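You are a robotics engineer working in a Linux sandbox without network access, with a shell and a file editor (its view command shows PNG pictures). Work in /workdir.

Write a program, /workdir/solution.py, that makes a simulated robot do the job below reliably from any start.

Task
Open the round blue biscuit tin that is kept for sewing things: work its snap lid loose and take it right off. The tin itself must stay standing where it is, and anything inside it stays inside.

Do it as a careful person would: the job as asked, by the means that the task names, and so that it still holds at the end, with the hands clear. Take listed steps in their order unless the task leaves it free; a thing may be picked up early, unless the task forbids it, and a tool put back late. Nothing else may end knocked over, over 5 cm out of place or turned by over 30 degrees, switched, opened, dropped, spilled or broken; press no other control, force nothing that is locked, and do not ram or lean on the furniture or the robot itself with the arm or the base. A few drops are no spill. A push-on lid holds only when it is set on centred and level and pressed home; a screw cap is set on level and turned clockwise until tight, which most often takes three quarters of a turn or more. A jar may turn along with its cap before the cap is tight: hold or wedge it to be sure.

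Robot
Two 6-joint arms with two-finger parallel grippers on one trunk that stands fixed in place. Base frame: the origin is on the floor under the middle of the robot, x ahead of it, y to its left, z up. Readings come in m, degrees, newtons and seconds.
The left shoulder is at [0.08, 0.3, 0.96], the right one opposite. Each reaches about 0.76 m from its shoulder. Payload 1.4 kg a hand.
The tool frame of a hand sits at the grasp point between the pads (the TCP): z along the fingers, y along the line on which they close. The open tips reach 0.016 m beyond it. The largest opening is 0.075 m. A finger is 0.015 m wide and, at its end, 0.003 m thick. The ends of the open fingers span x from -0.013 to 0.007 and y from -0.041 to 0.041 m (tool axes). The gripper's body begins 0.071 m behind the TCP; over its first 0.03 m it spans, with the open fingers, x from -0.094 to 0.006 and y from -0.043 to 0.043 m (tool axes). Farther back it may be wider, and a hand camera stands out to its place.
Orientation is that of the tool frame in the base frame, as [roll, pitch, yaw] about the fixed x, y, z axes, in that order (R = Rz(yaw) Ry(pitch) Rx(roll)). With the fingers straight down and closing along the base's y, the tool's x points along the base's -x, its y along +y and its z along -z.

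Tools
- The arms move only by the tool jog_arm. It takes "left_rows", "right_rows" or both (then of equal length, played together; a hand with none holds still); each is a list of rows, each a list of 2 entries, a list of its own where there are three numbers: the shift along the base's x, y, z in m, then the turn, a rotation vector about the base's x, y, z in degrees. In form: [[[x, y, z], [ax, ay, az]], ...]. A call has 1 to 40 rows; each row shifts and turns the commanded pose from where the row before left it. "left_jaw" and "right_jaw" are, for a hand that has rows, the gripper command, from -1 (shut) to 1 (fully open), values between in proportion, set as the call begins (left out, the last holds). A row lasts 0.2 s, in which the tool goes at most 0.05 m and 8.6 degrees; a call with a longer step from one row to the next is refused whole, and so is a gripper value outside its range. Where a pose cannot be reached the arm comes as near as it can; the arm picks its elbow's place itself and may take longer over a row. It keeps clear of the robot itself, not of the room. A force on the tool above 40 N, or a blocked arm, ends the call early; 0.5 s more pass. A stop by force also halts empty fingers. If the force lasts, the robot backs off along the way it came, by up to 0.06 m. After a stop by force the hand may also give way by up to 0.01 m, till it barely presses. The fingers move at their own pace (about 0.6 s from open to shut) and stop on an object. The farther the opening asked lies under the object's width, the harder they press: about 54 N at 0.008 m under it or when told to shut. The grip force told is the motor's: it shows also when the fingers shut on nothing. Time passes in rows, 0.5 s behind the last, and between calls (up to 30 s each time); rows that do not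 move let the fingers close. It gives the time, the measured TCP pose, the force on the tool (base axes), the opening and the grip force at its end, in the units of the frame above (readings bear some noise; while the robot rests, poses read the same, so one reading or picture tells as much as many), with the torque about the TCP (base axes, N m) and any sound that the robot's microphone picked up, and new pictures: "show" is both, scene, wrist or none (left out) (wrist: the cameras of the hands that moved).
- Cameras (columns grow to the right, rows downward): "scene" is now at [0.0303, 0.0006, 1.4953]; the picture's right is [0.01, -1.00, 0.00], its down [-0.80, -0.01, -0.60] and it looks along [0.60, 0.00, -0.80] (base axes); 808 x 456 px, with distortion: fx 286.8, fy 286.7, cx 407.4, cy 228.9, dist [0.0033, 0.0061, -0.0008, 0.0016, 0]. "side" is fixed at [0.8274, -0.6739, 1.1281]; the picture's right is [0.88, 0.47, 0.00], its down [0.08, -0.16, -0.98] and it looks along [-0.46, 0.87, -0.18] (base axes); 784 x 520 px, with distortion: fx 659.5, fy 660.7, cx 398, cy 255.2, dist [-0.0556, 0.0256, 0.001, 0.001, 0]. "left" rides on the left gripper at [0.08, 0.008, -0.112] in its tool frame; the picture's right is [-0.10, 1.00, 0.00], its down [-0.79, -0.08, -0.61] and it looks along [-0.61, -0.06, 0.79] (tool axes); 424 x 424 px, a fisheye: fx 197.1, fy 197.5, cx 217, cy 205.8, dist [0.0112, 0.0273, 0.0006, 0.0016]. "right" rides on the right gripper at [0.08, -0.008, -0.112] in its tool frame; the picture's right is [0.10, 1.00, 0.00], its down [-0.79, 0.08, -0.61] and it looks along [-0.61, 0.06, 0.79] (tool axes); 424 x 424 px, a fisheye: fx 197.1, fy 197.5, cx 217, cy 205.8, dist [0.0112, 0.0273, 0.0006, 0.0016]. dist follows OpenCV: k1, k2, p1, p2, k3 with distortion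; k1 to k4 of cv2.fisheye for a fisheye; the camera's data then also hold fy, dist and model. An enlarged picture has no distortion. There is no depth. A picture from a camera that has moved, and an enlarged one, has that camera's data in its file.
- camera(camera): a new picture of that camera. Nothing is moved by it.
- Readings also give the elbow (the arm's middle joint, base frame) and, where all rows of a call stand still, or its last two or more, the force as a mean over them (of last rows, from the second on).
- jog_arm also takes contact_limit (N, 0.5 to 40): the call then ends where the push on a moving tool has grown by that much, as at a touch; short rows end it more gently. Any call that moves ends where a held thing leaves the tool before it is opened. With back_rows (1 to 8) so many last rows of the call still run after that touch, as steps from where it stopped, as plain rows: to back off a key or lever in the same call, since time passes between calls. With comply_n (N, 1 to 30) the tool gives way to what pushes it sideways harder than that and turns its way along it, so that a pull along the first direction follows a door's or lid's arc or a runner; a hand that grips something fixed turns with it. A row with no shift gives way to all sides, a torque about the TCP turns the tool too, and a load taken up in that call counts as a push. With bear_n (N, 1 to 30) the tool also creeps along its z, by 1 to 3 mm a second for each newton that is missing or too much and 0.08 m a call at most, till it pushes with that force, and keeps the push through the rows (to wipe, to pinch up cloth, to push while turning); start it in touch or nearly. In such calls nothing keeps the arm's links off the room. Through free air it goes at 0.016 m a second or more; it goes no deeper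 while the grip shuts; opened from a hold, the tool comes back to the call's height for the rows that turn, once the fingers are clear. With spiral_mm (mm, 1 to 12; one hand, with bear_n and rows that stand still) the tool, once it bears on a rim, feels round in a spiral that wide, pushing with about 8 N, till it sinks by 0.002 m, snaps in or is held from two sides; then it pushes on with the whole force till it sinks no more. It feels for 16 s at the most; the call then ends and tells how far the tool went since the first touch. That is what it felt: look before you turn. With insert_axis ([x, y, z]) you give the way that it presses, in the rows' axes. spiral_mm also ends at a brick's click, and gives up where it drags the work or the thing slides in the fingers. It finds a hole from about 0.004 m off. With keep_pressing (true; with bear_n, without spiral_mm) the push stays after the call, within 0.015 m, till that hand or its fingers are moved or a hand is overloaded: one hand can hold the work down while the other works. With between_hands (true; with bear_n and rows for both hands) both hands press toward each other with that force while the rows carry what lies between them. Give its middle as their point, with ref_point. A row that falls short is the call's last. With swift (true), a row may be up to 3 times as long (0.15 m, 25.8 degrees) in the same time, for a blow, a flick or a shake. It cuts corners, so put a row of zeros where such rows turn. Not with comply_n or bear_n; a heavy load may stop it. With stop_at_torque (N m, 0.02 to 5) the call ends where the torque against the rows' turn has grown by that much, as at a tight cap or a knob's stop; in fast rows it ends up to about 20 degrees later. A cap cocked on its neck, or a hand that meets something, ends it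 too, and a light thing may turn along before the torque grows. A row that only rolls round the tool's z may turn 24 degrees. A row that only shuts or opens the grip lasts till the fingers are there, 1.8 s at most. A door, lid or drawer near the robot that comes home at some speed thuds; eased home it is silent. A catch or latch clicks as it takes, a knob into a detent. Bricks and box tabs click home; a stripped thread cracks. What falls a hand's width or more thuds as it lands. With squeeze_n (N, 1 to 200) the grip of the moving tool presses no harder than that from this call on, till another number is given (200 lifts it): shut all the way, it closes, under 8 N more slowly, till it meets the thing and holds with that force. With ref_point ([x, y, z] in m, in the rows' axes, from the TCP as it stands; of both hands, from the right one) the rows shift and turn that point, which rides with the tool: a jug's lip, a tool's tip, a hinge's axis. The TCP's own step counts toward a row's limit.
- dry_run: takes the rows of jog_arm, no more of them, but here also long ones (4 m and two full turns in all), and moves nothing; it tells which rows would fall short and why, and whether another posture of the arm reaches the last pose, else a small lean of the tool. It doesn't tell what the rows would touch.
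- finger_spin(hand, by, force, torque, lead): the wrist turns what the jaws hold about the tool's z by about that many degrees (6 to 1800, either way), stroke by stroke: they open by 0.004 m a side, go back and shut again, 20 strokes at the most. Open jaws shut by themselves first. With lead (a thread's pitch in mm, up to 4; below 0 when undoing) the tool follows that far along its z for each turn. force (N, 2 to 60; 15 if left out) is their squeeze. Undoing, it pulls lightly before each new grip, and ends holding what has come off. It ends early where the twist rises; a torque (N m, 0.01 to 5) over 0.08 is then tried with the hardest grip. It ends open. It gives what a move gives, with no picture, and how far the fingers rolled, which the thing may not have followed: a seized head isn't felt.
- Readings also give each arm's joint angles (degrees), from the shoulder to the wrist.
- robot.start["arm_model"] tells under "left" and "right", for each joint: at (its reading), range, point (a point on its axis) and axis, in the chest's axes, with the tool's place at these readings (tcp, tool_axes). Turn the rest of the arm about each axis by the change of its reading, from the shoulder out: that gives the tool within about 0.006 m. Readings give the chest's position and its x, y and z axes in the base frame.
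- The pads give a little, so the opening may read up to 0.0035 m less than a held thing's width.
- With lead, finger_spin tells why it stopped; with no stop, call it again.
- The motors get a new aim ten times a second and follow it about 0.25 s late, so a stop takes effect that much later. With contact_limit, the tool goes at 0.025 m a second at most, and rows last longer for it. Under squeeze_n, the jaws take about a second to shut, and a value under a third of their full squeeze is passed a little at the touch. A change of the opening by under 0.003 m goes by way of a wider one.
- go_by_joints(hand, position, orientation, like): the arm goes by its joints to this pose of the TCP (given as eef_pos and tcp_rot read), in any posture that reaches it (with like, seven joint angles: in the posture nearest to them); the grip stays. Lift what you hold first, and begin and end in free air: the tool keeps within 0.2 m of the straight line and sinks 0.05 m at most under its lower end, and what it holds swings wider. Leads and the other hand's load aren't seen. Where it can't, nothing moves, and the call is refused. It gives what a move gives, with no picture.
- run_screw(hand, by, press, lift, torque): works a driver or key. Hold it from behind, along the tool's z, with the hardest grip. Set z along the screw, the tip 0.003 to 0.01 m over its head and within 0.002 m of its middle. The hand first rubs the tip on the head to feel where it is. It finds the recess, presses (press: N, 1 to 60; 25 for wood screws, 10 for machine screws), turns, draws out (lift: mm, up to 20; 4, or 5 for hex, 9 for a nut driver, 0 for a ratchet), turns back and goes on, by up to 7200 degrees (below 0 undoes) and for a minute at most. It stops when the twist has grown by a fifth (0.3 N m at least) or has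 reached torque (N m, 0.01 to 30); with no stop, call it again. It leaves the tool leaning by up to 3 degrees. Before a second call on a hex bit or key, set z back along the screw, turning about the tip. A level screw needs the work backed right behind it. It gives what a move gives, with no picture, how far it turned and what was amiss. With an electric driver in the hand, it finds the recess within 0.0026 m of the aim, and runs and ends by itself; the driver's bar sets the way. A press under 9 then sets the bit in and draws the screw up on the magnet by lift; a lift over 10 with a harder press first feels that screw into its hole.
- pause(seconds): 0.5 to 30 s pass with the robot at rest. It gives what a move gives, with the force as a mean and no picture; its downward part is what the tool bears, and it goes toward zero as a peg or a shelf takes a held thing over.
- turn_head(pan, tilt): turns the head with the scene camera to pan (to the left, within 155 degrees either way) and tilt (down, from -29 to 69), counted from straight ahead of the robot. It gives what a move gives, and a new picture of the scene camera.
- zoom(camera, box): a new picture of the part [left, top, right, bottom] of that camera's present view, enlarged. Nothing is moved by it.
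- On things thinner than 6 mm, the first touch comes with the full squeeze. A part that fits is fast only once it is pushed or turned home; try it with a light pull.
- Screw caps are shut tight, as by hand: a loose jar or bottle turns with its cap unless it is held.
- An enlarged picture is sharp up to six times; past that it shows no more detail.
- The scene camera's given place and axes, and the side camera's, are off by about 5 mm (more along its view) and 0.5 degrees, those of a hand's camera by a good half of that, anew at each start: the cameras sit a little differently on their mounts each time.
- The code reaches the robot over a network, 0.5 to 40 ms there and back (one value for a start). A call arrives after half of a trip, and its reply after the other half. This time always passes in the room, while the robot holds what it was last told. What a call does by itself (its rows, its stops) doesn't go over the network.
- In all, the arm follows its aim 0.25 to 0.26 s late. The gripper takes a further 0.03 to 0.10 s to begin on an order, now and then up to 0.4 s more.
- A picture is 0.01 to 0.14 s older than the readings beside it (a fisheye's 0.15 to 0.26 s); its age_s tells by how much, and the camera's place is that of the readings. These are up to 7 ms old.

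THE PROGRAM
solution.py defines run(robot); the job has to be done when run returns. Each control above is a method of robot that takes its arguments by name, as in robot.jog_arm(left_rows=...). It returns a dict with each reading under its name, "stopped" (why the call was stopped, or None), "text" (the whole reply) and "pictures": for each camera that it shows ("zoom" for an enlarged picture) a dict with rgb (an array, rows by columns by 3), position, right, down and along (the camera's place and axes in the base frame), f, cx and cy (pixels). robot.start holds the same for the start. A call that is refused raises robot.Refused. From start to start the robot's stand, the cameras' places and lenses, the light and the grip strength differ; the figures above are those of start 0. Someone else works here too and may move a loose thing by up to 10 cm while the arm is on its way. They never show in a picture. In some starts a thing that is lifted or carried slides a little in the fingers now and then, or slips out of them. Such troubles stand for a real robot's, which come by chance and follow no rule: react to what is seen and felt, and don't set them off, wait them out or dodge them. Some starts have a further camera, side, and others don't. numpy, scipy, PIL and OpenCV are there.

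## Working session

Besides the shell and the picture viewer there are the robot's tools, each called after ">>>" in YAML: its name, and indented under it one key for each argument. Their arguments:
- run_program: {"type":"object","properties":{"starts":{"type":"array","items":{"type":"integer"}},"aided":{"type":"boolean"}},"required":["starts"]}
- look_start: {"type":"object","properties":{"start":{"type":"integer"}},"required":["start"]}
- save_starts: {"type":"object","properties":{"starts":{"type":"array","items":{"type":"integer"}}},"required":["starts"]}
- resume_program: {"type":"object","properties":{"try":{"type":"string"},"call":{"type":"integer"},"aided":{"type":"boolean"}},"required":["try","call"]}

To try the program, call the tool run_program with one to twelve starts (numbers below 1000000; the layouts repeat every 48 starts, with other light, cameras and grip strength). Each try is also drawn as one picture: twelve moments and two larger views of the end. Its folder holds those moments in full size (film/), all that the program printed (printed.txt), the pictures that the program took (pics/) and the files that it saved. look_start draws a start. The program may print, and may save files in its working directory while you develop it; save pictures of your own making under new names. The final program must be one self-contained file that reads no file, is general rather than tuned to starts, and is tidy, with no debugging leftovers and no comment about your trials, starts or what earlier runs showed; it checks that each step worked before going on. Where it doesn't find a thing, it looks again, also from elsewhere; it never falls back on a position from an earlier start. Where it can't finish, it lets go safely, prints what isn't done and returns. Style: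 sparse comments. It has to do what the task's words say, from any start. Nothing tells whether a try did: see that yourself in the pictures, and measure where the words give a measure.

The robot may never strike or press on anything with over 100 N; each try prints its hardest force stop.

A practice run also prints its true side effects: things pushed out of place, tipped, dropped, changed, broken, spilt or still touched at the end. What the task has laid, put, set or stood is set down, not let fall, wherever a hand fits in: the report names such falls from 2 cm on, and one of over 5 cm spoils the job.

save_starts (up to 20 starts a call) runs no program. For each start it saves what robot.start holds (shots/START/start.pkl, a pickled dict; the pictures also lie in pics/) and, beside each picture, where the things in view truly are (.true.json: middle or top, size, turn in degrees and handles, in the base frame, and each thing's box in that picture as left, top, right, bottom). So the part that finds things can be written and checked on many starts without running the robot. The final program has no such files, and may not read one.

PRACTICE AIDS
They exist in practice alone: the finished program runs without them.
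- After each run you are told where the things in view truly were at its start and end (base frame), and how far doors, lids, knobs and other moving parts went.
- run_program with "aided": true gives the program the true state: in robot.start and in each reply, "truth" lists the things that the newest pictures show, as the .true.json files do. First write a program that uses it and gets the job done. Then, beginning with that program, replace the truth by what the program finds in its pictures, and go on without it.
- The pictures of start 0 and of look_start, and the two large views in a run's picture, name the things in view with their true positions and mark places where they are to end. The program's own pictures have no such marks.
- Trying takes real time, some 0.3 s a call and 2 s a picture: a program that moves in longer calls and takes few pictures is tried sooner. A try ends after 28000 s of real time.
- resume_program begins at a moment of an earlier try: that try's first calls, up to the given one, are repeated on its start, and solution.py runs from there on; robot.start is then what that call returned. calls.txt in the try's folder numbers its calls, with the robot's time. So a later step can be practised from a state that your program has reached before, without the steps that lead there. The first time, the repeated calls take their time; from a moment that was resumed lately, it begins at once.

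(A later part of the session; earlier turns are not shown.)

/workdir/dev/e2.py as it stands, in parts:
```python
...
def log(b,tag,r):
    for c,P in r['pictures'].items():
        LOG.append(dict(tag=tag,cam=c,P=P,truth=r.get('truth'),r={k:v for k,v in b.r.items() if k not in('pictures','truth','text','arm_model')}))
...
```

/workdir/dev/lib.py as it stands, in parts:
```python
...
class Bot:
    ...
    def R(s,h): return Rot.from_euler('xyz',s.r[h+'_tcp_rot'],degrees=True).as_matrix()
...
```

View /tmp/m.png

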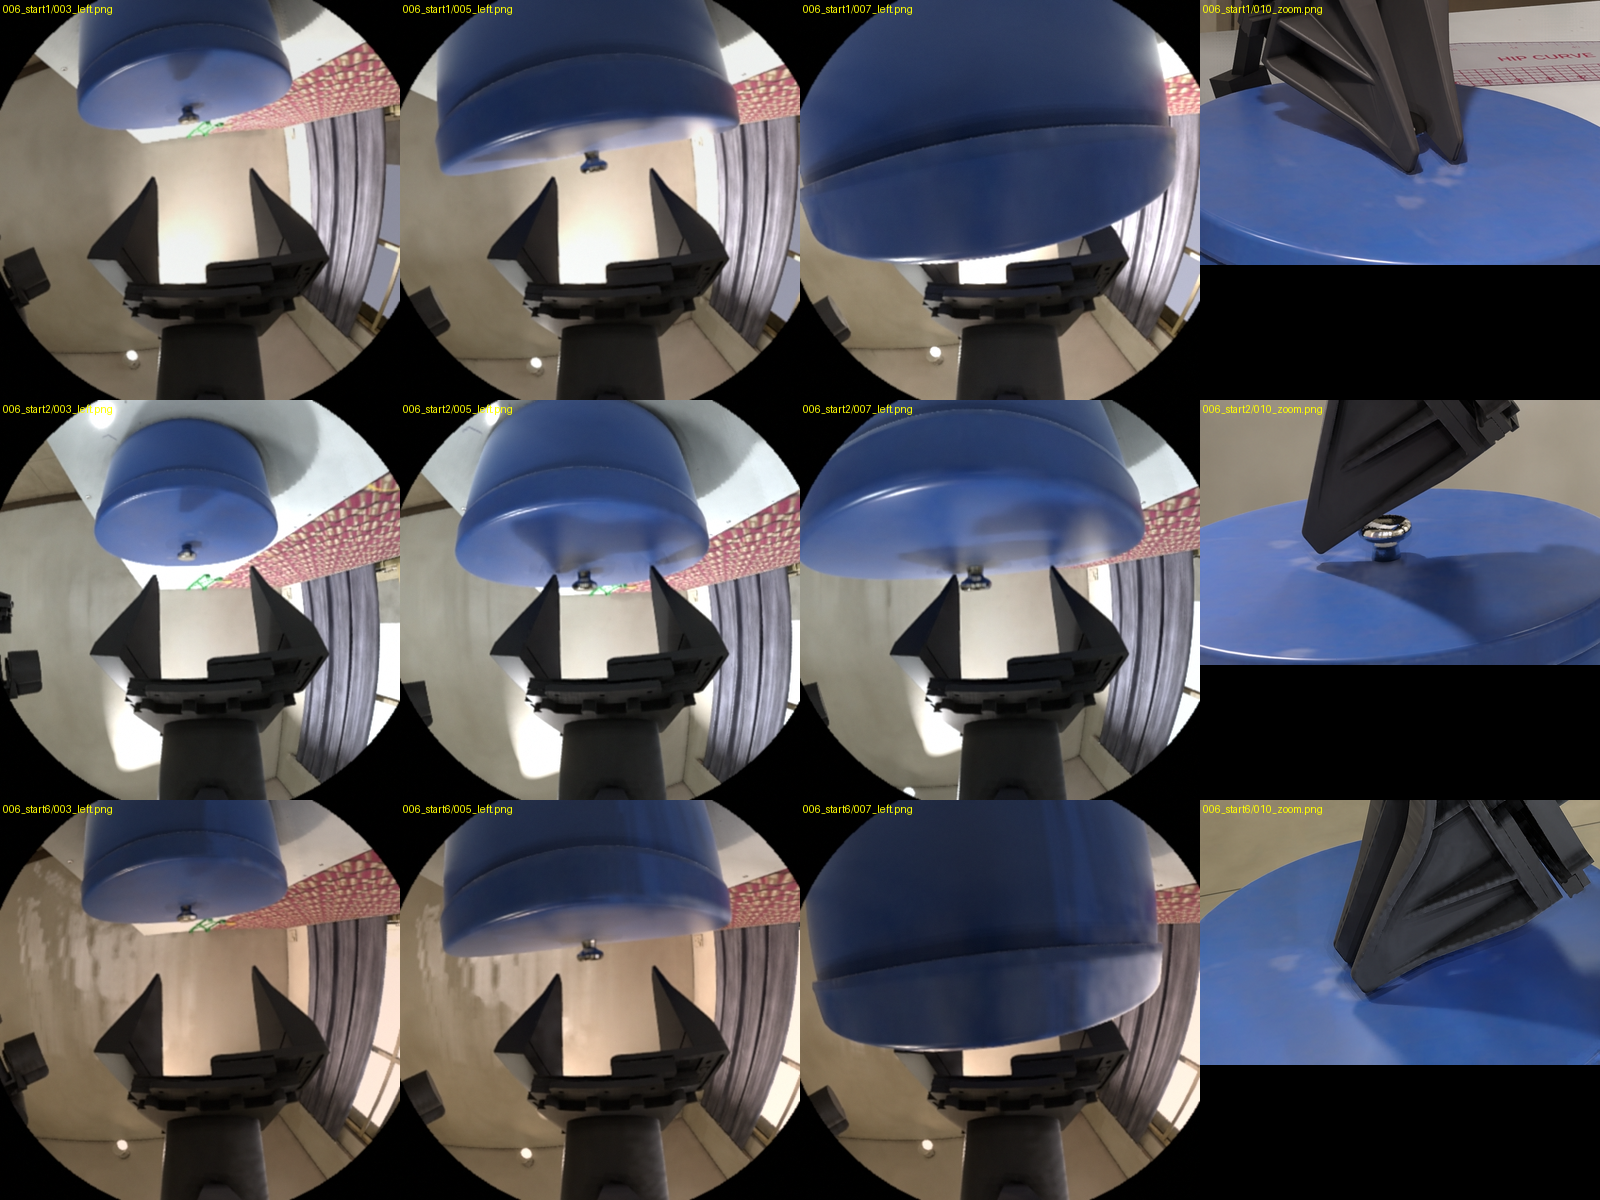

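View /workdir/runs/006_start2/film.png

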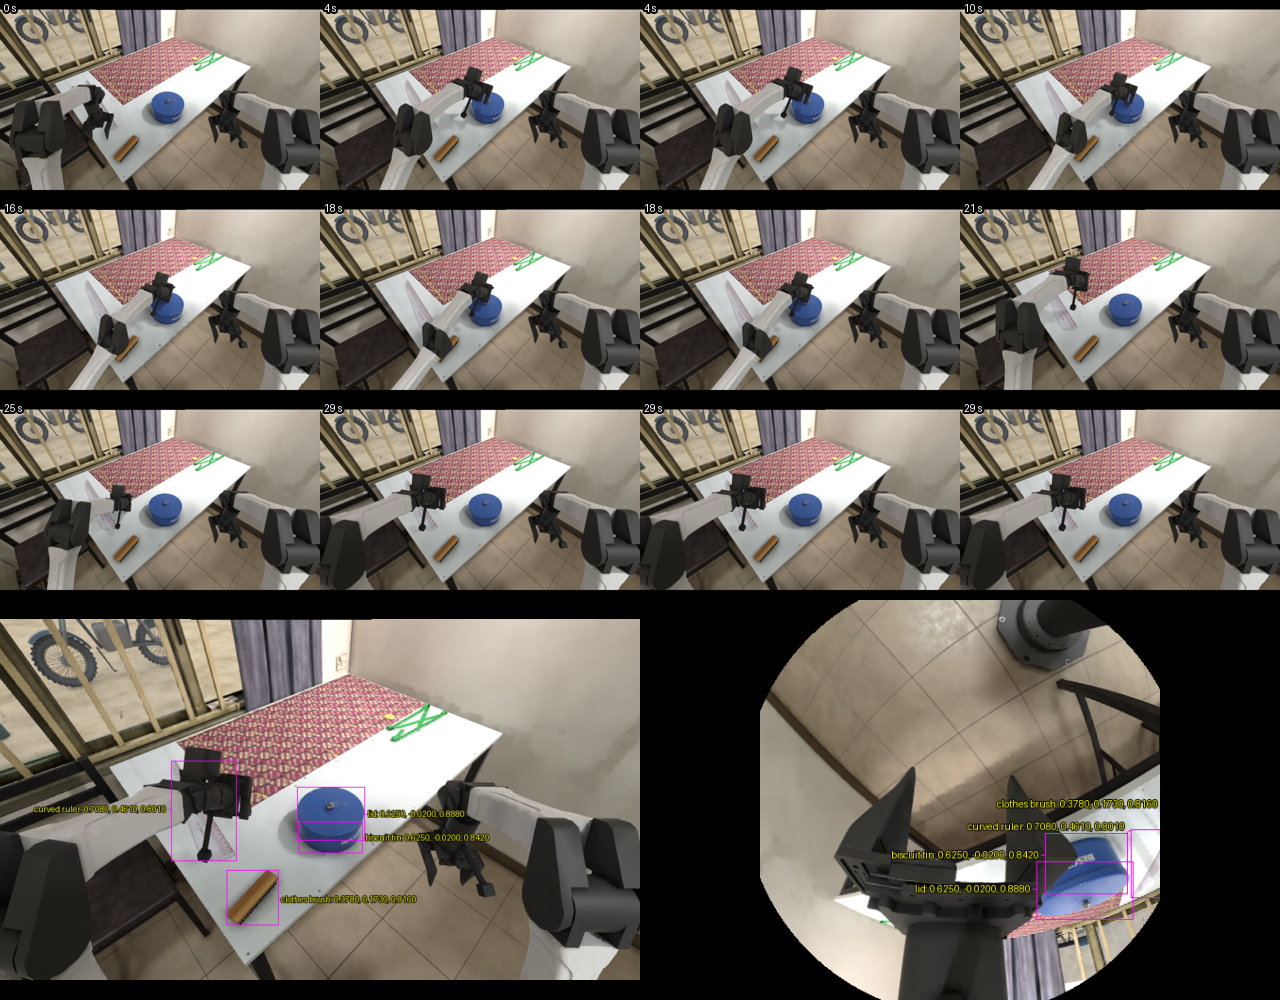

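```bash
cd /workdir; cat > dev/vis.py <<'E'
import numpy as np, cv2
from scipy.optimize import least_squares
from scipy.spatial.transform import Rotation as Rot
from scipy import ndimage as ndi
UP=np.array([0,0,1.])
# radius, bottom, top, edge rounding; heights from lid's top face
LID=(.101,-.016,0.,.002); BODY=(.098,-.087,-.002,.003)
def axes(P): return np.stack([P['right'],P['down'],P['along']],1)
def K(P): return np.array([[P['f'],0,P['cx']],[0,P.get('fy',P['f']),P['cy']],[0,0,1.]])
def project(P,pts):
    c=((np.reshape(pts,(-1,3))-P['position'])@axes(P))[:,None]
    z=np.zeros(3)
    if P.get('model')=='fisheye': uv=cv2.fisheye.projectPoints(c,z,z,K(P),np.array(P['dist'],float))[0]
    else: uv=cv2.projectPoints(c,z,z,K(P),np.array(P.get('dist',np.zeros(5)),float))[0]
    return uv.reshape(np.shape(pts)[:-1]+(2,))
def rays(P,uv):
    uv=np.reshape(uv,(-1,1,2)).astype(float)
    if P.get('model')=='fisheye': n=cv2.fisheye.undistortPoints(uv,K(P),np.array(P['dist'],float))
    else: n=cv2.undistortPoints(uv,K(P),np.array(P.get('dist',np.zeros(5)),float))
    d=np.c_[n[:,0],np.ones(len(n))]@axes(P).T
    return d/np.linalg.norm(d,axis=1,keepdims=True)
def blueness(rgb):
    f=cv2.GaussianBlur(rgb.astype(np.float32),(0,0),.8)
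    return (f[...,2]-f[...,0])/(f[...,2]+f[...,0]+12),f
def blobs(P,thr=.27):
    b,f=blueness(P['rgb'])
    m=(b>thr)&(f[...,2]>1.25*f[...,1])
    m=cv2.morphologyEx(m.astype(np.uint8),cv2.MORPH_OPEN,np.ones((3,3),np.uint8))
    n,lab,st,_=cv2.connectedComponentsWithStats(m)
    return [lab==i for i in 1+np.argsort(-st[1:,4]) if st[i,4]>100]
def outline(P,mask,n=300):
    "sub-pixel points of the mask's outline where it meets something that is not the robot"
    f=P['rgb'].astype(np.float32); f=cv2.GaussianBlur(f,(0,0),.6)
    c=max(cv2.findContours(mask.astype(np.uint8),cv2.RETR_EXTERNAL,cv2.CHAIN_APPROX_NONE)[0],key=len)[:,0].astype(float)
    s=ndi.gaussian_filter1d(c,3,axis=0,mode='wrap'); t=np.roll(s,-1,0)-np.roll(s,1,0)
    nrm=np.c_[-t[:,1],t[:,0]]/(np.linalg.norm(t,axis=1,keepdims=True)+1e-9)
    k=np.unique(np.linspace(0,len(c)-1,n).astype(int)); s,nrm=s[k],nrm[k]
    off=np.arange(-4,5.01,.25)
    xy=(s[:,None]+off[None,:,None]*nrm[:,None]).astype(np.float32)
    prof=cv2.remap(f,xy[...,0],xy[...,1],cv2.INTER_LINEAR)
    g=np.linalg.norm(prof[:,4:]-prof[:,:-4],axis=2); o=off[2:-2]
    w=np.maximum(g-.6*g.max(1,keepdims=True),0)+1e-9
    at=(w*o).sum(1)/w.sum(1)
    out=prof[:,-1]; h,wd=mask.shape
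    ok=(out.max(1)>55)&(g.max(1)>8)&(xy[...,0].min(1)>1)&(xy[...,1].min(1)>1)&(xy[...,0].max(1)<wd-2)&(xy[...,1].max(1)<h-2)
    return (s+at[:,None]*nrm)[ok]
def miss(o,d,centre,normal,parts):
    "angle by which each ray passes outside the solid (negative: inside)"
    o=o-centre; oz=o@normal; dz=d@normal; op=o-oz*normal; dp=d-dz[:,None]*normal
    a,b,c=(dp*dp).sum(1),dp@op,op@op
    r,lo,hi,e=np.array(parts).T[:,:,None]
    def sdf(t):
        u=np.sqrt(np.maximum(a*t*t+2*b*t+c,0))-r+e; v=np.abs(oz+t*dz-(lo+hi)/2)-(hi-lo)/2+e
        return np.hypot(np.maximum(u,0),np.maximum(v,0))+np.minimum(np.maximum(u,v),0)-e
    t=np.full((len(parts),len(d)),np.linalg.norm(o)); step=.08
    for _ in range(13):
        t=t-step*np.sign(sdf(t+1e-5)-sdf(t-1e-5)); step/=2
    return (sdf(t)/t).min(0)
def tilt(v): return Rot.from_rotvec([v[0],v[1],0]).apply(UP)
def fit(P,uv,centre,parts,lean=(0,0),lean_sd=1e-4):
    d=rays(P,uv); x=np.r_[centre,lean]
    px=max(1/P['f'],.0006/np.linalg.norm(P['position']-centre))
    def res(x): return miss(P['position'],d,x[:3],tilt(x[3:]),parts)/px
    for scale in(30,8,3,1.2):
        def fun(x):
            r=res(x)/scale; s=np.where(r<0,1,2.)
            return np.r_[np.sign(r)*s*np.sqrt(np.log1p((r/s)**2)),(x[3:]-lean)/lean_sd*3/scale]
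        x=least_squares(fun,x,x_scale=[.01,.01,.01,.05,.05],diff_step=None,max_nfev=15,xtol=1e-4,ftol=1e-4).x
    return x,res(x)
def draw(P,x,parts,uv=None,r=None):
    im=P['rgb'][...,::-1].copy(); R=Rot.from_rotvec([x[3],x[4],0]).as_matrix(); a=np.linspace(0,2*np.pi,90)
    for rad,lo,hi,e in list(parts)+[(.0105,.013,.013,0)]:
        for z in(lo,hi):
            p=project(P,np.c_[rad*np.cos(a),rad*np.sin(a),a*0+z]@R.T+x[:3])
            for q in p:
                if np.all(np.abs(q)<2000): cv2.circle(im,tuple(np.round(q).astype(int)),0,(0,255,255),-1)
    if uv is not None:
        for q,e in zip(uv,r): cv2.circle(im,tuple(np.round(q).astype(int)),1,(0,255,0) if abs(e)<1.5 else (0,0,255),-1)
    return im
E
cat > dev/t1.py <<'E'
import sys,pickle,time,glob; sys.path.insert(0,'dev')
from vis import *
np.set_printoptions(precision=4,suppress=True,linewidth=200)
ims=[]
for f in sorted(glob.glob('runs/006_*/log.pkl')):
    for L in pickle.load(open(f,'rb')):
        if L['tag'] not in('first','pre','over') or L['cam']=='scene': continue
        P=L['P']; t={x['name']:x for x in L['truth']}; c=np.array([*t['lid']['centre'][:2],.887])
        t0=time.time()
        uv=outline(P,blobs(P)[0])
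        x,r=fit(P,uv,c,[LID,BODY],lean_sd=1e-4 if L['tag']=='first' else .1)
        print(f[5:15],L['tag'],(x[:3]-c)*1000,np.degrees(x[3:]),len(uv),'inl',np.mean(np.abs(r)<1.5).round(2),'mad',np.median(np.abs(r)).round(2),round(time.time()-t0,2))
        im=draw(P,x,[LID,BODY],uv,r)
        if L['tag']=='first': im=im[15:439,192:616]
        ims.append(im)
ims=ims[:12]
cv2.imwrite('/tmp/m.png',np.vstack([np.hstack(ims[i:i+3]) for i in range(0,len(ims),3)]))
E
python3 dev/t1.py
```

```text
006_start1 first [ 1.0031 -2.4856 -5.1175] [ 0. -0.] 189 inl 0.71 mad 0.3 0.1
006_start1 pre [  1.5716 -33.0044  17.3686] [-3.7227 -4.1342] 126 inl 0.18 mad 11.37 0.19
006_start1 over [ -0.6875 -18.5089  -0.2542] [2.9867 6.7793] 139 inl 0.46 mad 1.79 0.15
006_start2 first [ 1.2453  2.2395 -5.5797] [ 0.     -0.0001] 270 inl 0.72 mad 0.44 0.1
006_start2 pre [  4.8946 -25.7102  34.7917] [-1.498  -3.4952] 187 inl 0.52 mad 1.42 0.12
006_start2 over [  0.1822 -26.2203  26.1612] [-0.4303 -2.3481] 73 inl 0.49 mad 1.81 0.13
006_start3 first [ 0.3026  5.2569 -2.5032] [-0.     -0.0001] 258 inl 0.63 mad 0.35 0.1
006_start3 pre [ 20.5874 -13.8185 -27.7354] [2.0664 1.9551] 109 inl 0.09 mad 9.03 0.12
006_start3 over [-36.643  -13.1733  89.8187] [ 17.265  -21.9362] 121 inl 0.21 mad 27.08 0.1
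006_start4 first [ 10.7387  -1.6475 -12.241 ] [0. 0.] 189 inl 0.62 mad 0.34 0.11
006_start4 pre [10.8885 -7.1266 -7.1943] [ 4.3115 -0.5274] 132 inl 0.34 mad 9.66 0.13
006_start4 over [21.7702  8.3543 28.4429] [-15.6724  13.6596] 121 inl 0.31 mad 4.41 0.17
006_start5 first [ 10.7216   6.8306 -12.0122] [ 0. -0.] 255 inl 0.67 mad 0.38 0.11
006_start5 pre [ 3.1196 -2.6315 -5.9681] [0.3574 1.0353] 182 inl 0.81 mad 0.21 0.09
006_start5 over [ 2.4533 -1.1953 -5.5268] [0.7993 2.0925] 138 inl 0.54 mad 0.92 0.1
006_start6 first [  3.7475  -2.0084 -10.1404] [ 0. -0.] 217 inl 0.67 mad 0.33 0.1
006_start6 pre [ 30.9438 -29.0036  10.0617] [ 5.0674 -5.6557] 86 inl 0.08 mad 20.09 0.15
006_start6 over [ 17.0161 -29.0807 -18.7932] [8.9389 9.4668] 133 inl 0.28 mad 10.17 0.15
```

View /tmp/m.png

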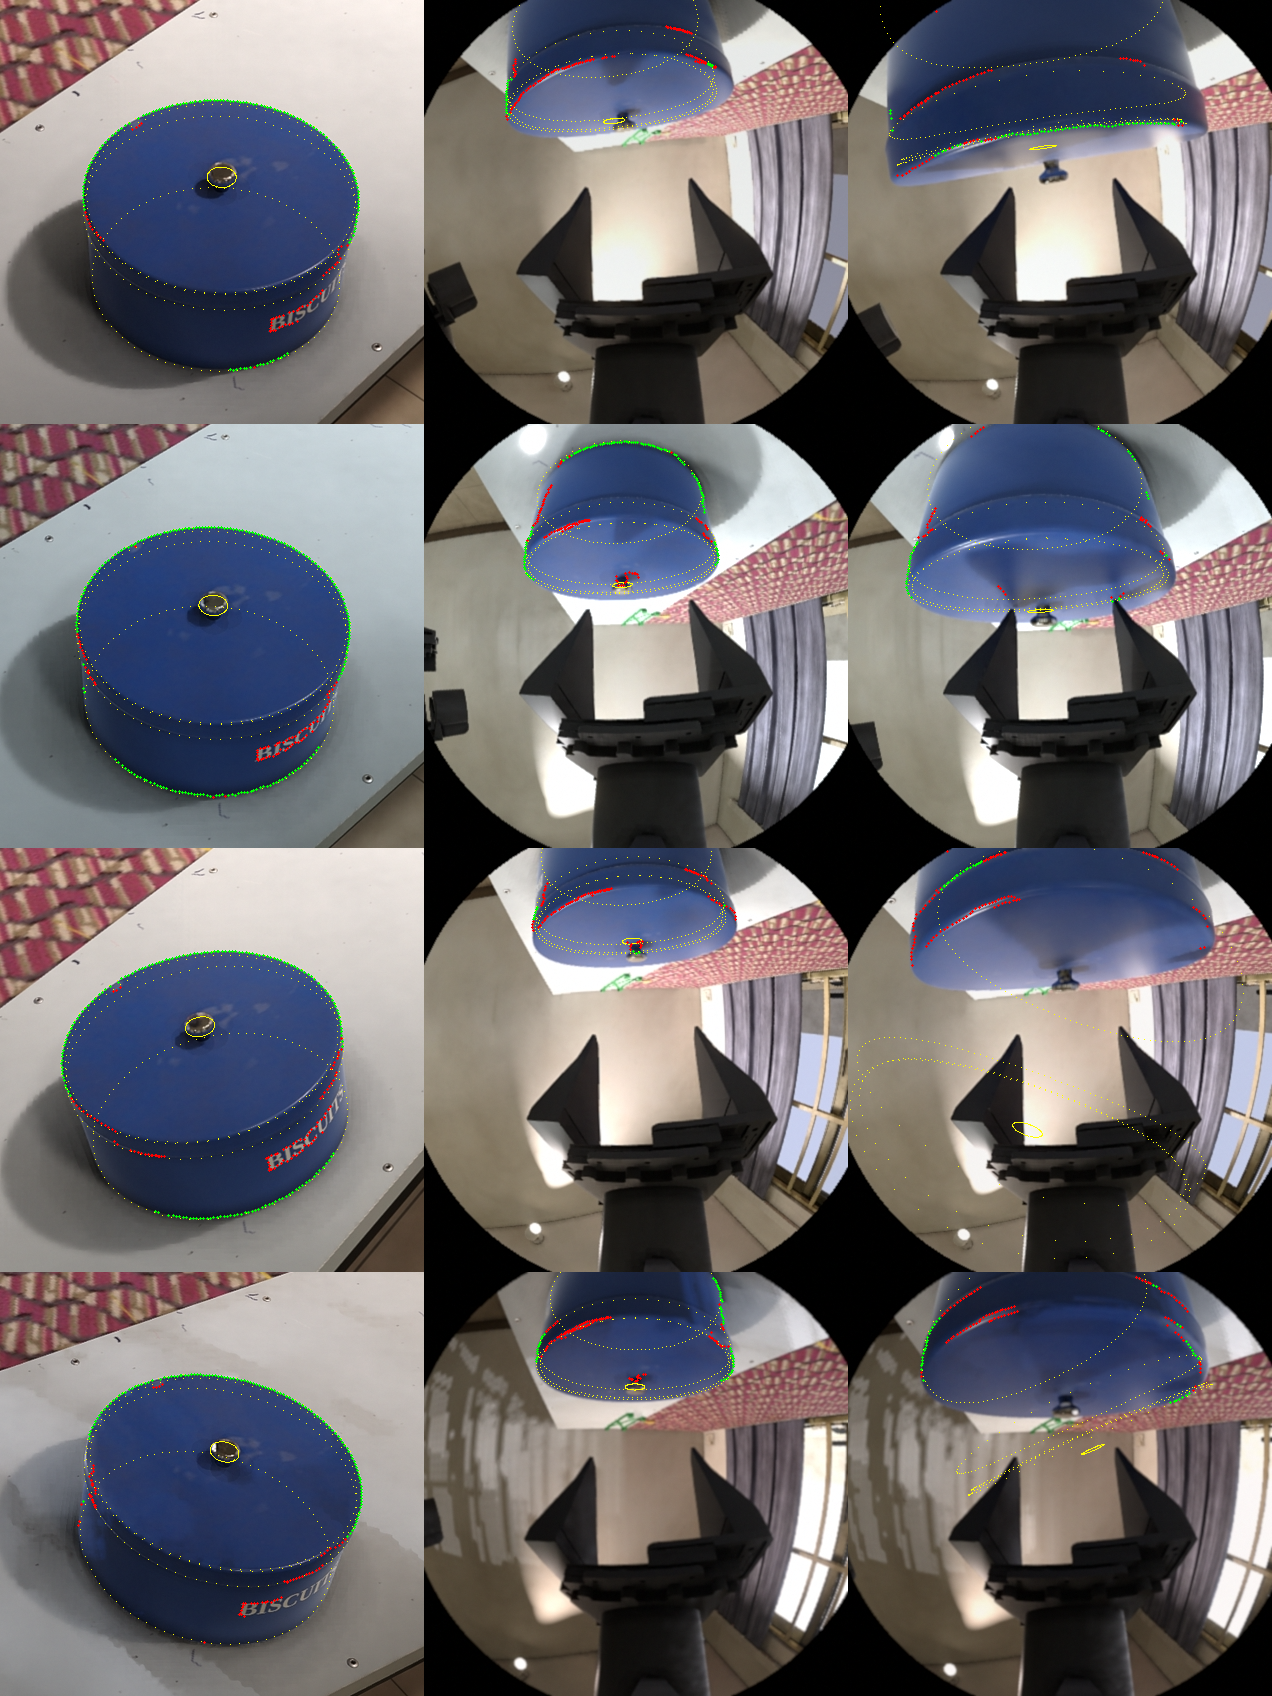

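```bash
cd /workdir; cat > dev/t2.py <<'E'
import sys,pickle,time,glob; sys.path.insert(0,'dev')
from vis import *
ims=[]
for f in sorted(glob.glob('runs/006_*/log.pkl')):
    for L in pickle.load(open(f,'rb')):
        if L['tag'] not in('pre','over') or L['cam']=='scene': continue
        f=cv2.GaussianBlur(L['P']['rgb'].astype(np.float32),(0,0),.8)
        mx=f.max(2); mn=f.min(2)
        g=(mx>70)&(mx<245)&(mn>.7*mx)
        wb=np.median(f[g]/f[g].mean(1,keepdims=True),0); print(wb)
        f=f/wb
        o=(f[...,2]-(f[...,0]+f[...,1])/2)/np.sqrt(f[...,2]+20)
        v=cv2.applyColorMap(np.clip((o+2)*25,0,255).astype(np.uint8),cv2.COLORMAP_TURBO)
        ims.append(v[:260])
cv2.imwrite('/tmp/m.png',np.vstack([np.hstack(ims[i:i+4]) for i in range(0,len(ims),4)]))
E
python3 dev/t2.py
```

```text
[1.0869803 1.006724  0.9037381]
[1.0817182 1.0039723 0.9111625]
[1.0347654 1.0131774 0.9482646]
[1.0324326 1.0125792 0.9516327]
[1.0863636 1.0030472 0.9021876]
[1.0814102  0.9995162  0.91226894]
[1.08145    0.99515057 0.9175326 ]
[1.0793105  0.9933583  0.92221475]
[1.0338407  1.0109195  0.95036894]
[1.0412323  1.0107961  0.94302773]
[1.1145813 0.9940847 0.8847712]
[1.1054533  0.9896624  0.92782986]
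```

View /tmp/m.png

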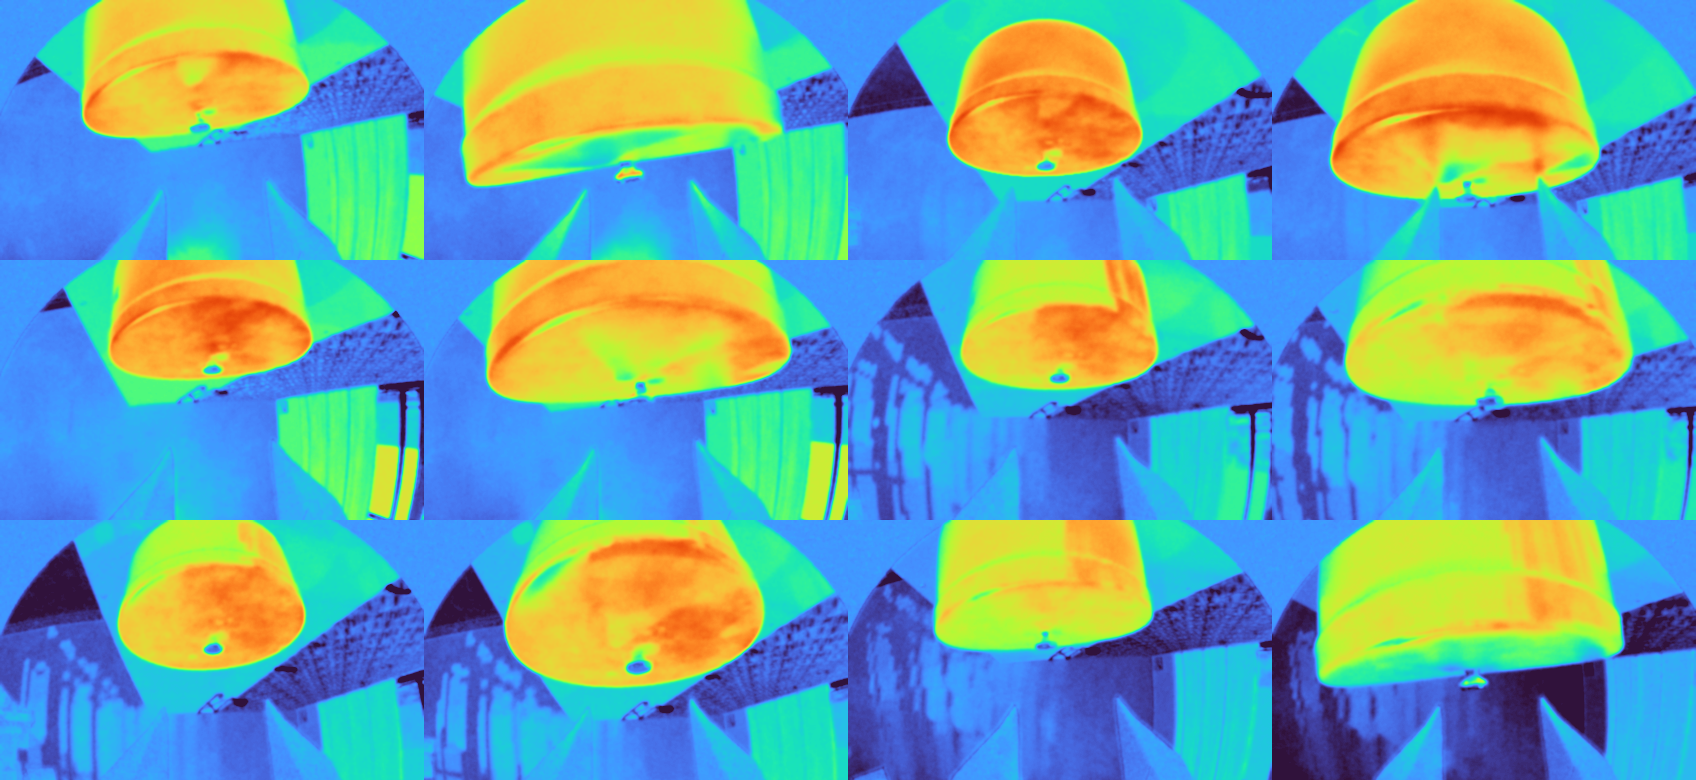

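```bash
cd /workdir; python3 - <<'E'
import pickle,cv2,numpy as np
rows=[]
for s in (3,4,5):
    L=pickle.load(open(f'runs/006_start{s}/log.pkl','rb')); row=[]
    for l in L:
        if l['tag'] in('lifted','carried','end'):
            im=l['P']['rgb'][...,::-1]
            if l['cam']=='scene':
                t=[x for x in l['truth'] if x['name']=='biscuit tin'][0]; P=l['P']
                d=np.array(t['centre'])-P['position']; u=int(P['cx']+P['f']*(d@P['right'])/(d@P['along'])); v=int(P['cy']+P['f']*(d@P['down'])/(d@P['along']))
                im=im[v-110:v+90,u-140:u+60]
            elif l['tag']=='end': continue
            row.append(cv2.resize(im,(320,320),interpolation=cv2.INTER_CUBIC))
    rows.append(np.hstack(row))
cv2.imwrite('/tmp/m.png',np.vstack(rows))
E
```

```text
(no output)
```

View /tmp/m.png

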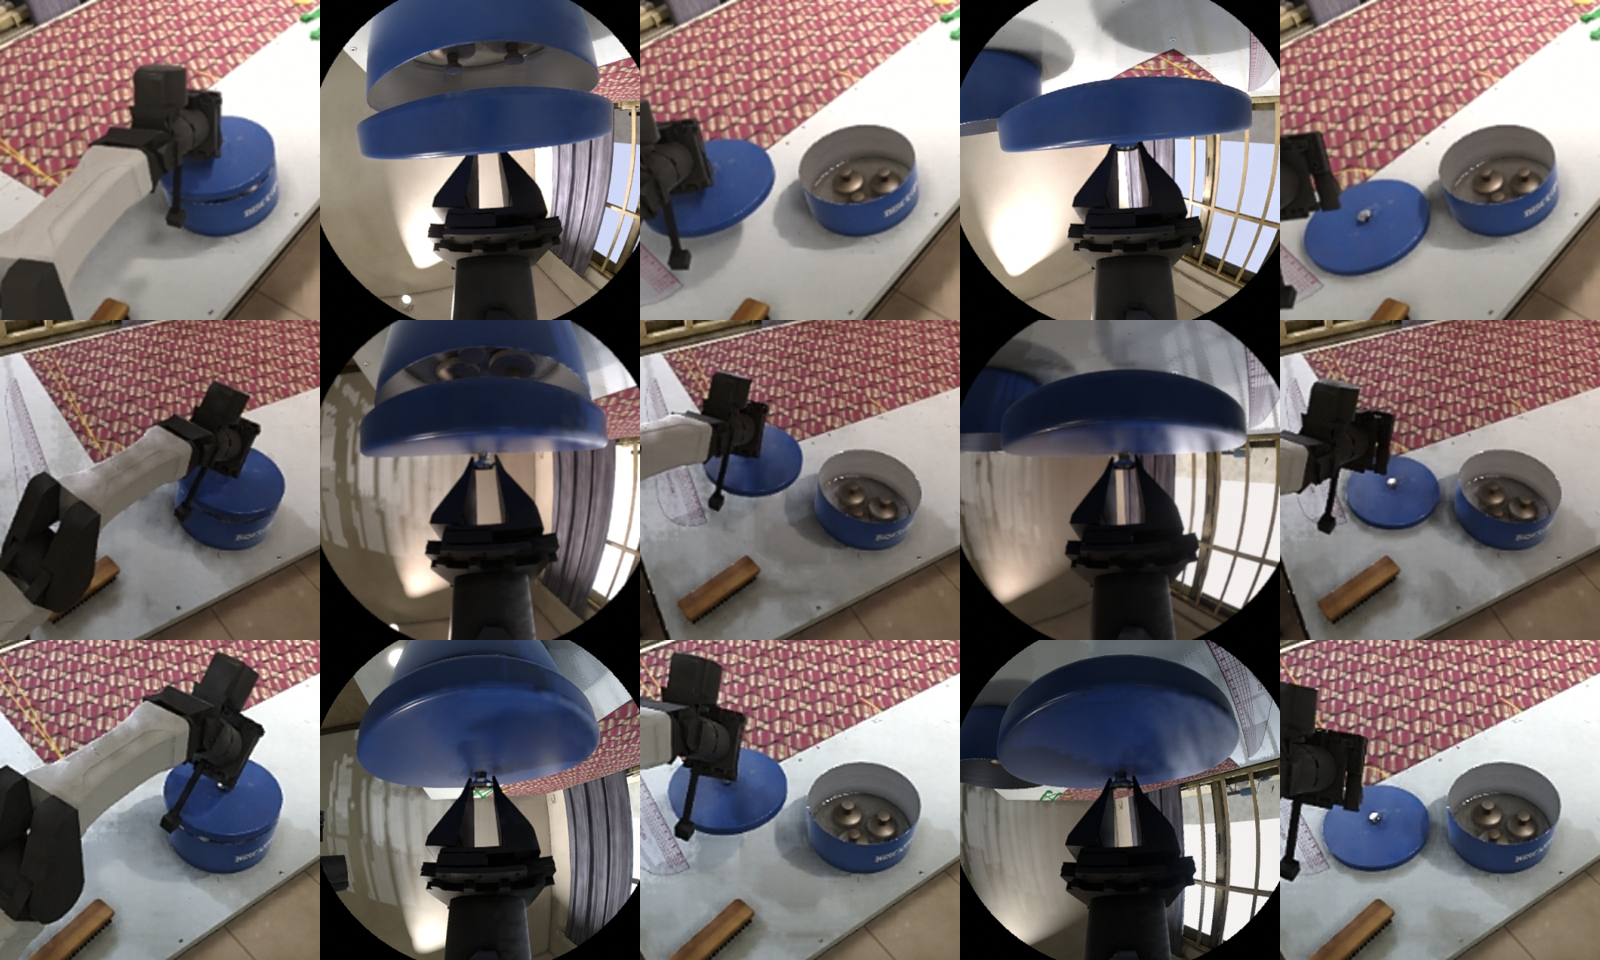

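```bash
cd /workdir; python3 - <<'E'
s=open('dev/vis.py').read()
a=s.index('def blueness'); b=s.index('def miss')
s=s[:a]+'''def balanced(rgb):
    f=cv2.GaussianBlur(rgb.astype(np.float32),(0,0),.7)
    hi,lo=f.max(2),f.min(2)
    g=f[(hi>70)&(hi<245)&(lo>.7*hi)]
    return f/np.median(g/g.mean(1,keepdims=True),0) if len(g)>100 else f
def blueness(f): return (f[...,2]-(f[...,0]+f[...,1])/2)/np.sqrt(f[...,2]+20)
def blobs(P):
    f=balanced(P['rgb']); b=blueness(f)
    core=(b>3)&(f[...,2]>1.8*f[...,0])&(f[...,2]>1.35*f[...,1])
    if core.sum()<50: return []
    m=cv2.morphologyEx((b>.68*np.median(b[core])).astype(np.uint8),cv2.MORPH_OPEN,np.ones((3,3),np.uint8))
    n,lab=cv2.connectedComponents(m)
    cnt=np.bincount(lab[core],minlength=n); cnt[0]=0
    return [lab==i for i in np.argsort(-cnt) if cnt[i]>=50]
def edges(P,mask,reach,n=300):
    f=balanced(P['rgb']); f=np.dstack([f,blueness(f)]).astype(np.float32)
    c=max(cv2.findContours(mask.astype(np.uint8),cv2.RETR_EXTERNAL,cv2.CHAIN_APPROX_NONE)[0],key=len)[:,0].astype(float)
    s=ndi.gaussian_filter1d(c,3,axis=0,mode='wrap'); t=np.roll(s,-1,0)-np.roll(s,1,0)
    nrm=np.c_[-t[:,1],t[:,0]]/(np.linalg.norm(t,axis=1,keepdims=True)+1e-9)
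    k=np.unique(np.linspace(0,len(c)-1,n).astype(int)); s,nrm=s[k],nrm[k]
    off=np.arange(-reach-1,reach+1.01,.5)
    xy=(s[:,None]+off[None,:,None]*nrm[:,None]).astype(np.float32)
    prof=cv2.remap(f,xy[...,0],xy[...,1],cv2.INTER_LINEAR)
    d=prof[:,:-4]-prof[:,4:]
    g=np.linalg.norm(d[...,:3],axis=2)+15*d[...,3]; o=off[2:-2]
    best=g.argmax(1); top=g.max(1)
    w=np.maximum(g-.5*top[:,None],0)*(np.abs(o-o[best][:,None])<=2)+1e-9
    at=(w*o).sum(1)/w.sum(1)
    h,wd=mask.shape
    ok=(prof[:,-1,:3].max(1)>30)&(top>15)&(prof[:,0,3]>prof[:,-1,3]+.5)&(xy.min((1,2))>1)&(xy.max(1)<[wd-2,h-2]).all(1)
    return (s+at[:,None]*nrm)[ok]
def render(P,x,parts):
    m=np.zeros(P['rgb'].shape[:2],np.uint8); R=Rot.from_rotvec([x[3],x[4],0]).as_matrix(); a=np.linspace(0,2*np.pi,72)
    for rad,lo,hi,e in parts:
        pts=np.vstack([np.c_[rad*np.cos(a),rad*np.sin(a),a*0+z] for z in np.linspace(lo,hi,4)])@R.T+x[:3]
        pts=pts[(pts-P['position'])@P['along']>.005]
        if len(pts)>2: cv2.fillConvexPoly(m,cv2.convexHull(np.clip(project(P,pts),-3000,3000).round().astype(np.int32)),1)
    return m
def locate(P,mask,x0,parts,lean_sd):
    x=np.array(x0,float)
    uv=edges(P,mask,4); x,r=fit(P,uv,x,parts,x0[3:],lean_sd,(30,8,2.5))
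    for reach in(10,4):
        uv=edges(P,render(P,x,parts),reach); x,r=fit(P,uv,x,parts,x0[3:],lean_sd,(3,1))
    return x,uv,r
'''+s[b:]
a=s.index('def fit'); b=s.index('def draw')
s=s[:a]+'''def fit(P,uv,x,parts,lean,lean_sd,scales):
    d=rays(P,uv)
    px=max(1/P['f'],.0006/np.linalg.norm(P['position']-x[:3]))
    def res(x): return miss(P['position'],d,x[:3],tilt(x[3:]),parts)/px
    for scale in scales:
        def fun(x):
            r=res(x)/scale; s=np.where(r<0,1,2.)
            return np.r_[np.sign(r)*s*np.sqrt(np.log1p((r/s)**2)),(x[3:]-lean)/lean_sd*2]
        x=least_squares(fun,x,x_scale=[.01,.01,.01,.05,.05],max_nfev=15,xtol=1e-5,ftol=1e-4).x
    return x,res(x)
'''+s[b:]
open('dev/vis.py','w').write(s)
s=open('dev/t1.py').read()
s=s.replace("""        uv=outline(P,blobs(P)[0])
        x,r=fit(P,uv,c,[LID,BODY],lean_sd=1e-4 if L['tag']=='first' else .1)
""","""        x,uv,r=locate(P,blobs(P)[0],np.r_[c,0,0],[LID,BODY],1e-4 if L['tag']=='first' else .08)
""").replace("ims=ims[:12]","ims=[m[:300] for i,m in enumerate(ims) if i%3]").replace("i+3]) for i in range(0,len(ims),3)","i+4]) for i in range(0,len(ims),4)")
open('dev/t1.py','w').write(s)
E
python3 dev/t1.py
```

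```text
006_start1 first [-0.069  -2.22   -4.2645] [ 0. -0.] 291 inl 0.91 mad 0.31 0.37
006_start1 pre [ -5.0845 -16.86    25.0351] [-5.4028 -2.2805] 187 inl 0.95 mad 0.38 0.26
006_start1 over [-6.0913 -8.3764 21.1592] [-0.2743  0.2084] 120 inl 0.77 mad 0.42 0.36
006_start2 first [ 0.8826  2.4882 -5.1811] [ 0.0001 -0.0001] 298 inl 0.92 mad 0.27 0.38
006_start2 pre [  1.9467 -23.3862  37.9711] [-3.4449 -7.7519] 300 inl 0.96 mad 0.23 0.29
006_start2 over [ -2.777  -20.1796  34.353 ] [-2.9239 -7.049 ] 238 inl 0.85 mad 0.39 0.3
006_start3 first [-0.4962  5.3304 -1.841 ] [-0. -0.] 299 inl 0.96 mad 0.22 0.39
006_start3 pre [11.5037 -5.8114 -6.2059] [0.6435 0.0436] 198 inl 0.94 mad 0.26 0.24
006_start3 over [ 1.6551  0.9551 -5.708 ] [0.6751 1.9633] 185 inl 0.89 mad 0.42 0.27
006_start4 first [ 4.7836 -1.1848 -7.486 ] [ 0.0001 -0.    ] 300 inl 0.91 mad 0.3 0.39
006_start4 pre [ 9.2533 -5.4109 -4.9662] [ 2.6683 -1.4155] 213 inl 0.93 mad 0.19 0.28
006_start4 over [ 3.6607  2.1607 -3.4074] [ 2.923  -0.6065] 193 inl 0.9 mad 0.29 0.23
006_start5 first [ 10.1653   6.9174 -11.4862] [ 0.0001 -0.    ] 300 inl 0.91 mad 0.25 0.38
006_start5 pre [ 2.3796 -1.7477 -5.8312] [0.1343 1.1549] 240 inl 0.93 mad 0.26 0.27
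006_start5 over [ 1.9105 -0.4502 -5.1758] [0.1984 1.4678] 215 inl 0.96 mad 0.26 0.26
006_start6 first [ 1.3461 -1.6291 -8.0945] [0. 0.] 300 inl 0.95 mad 0.22 0.36
006_start6 pre [  0.6282 -12.1555  17.2839] [-1.7672 -2.992 ] 199 inl 0.94 mad 0.33 0.26
006_start6 over [-3.6889 -9.7138 18.8907] [-1.3851  2.6581] 130 inl 0.66 mad 0.58 0.4
```

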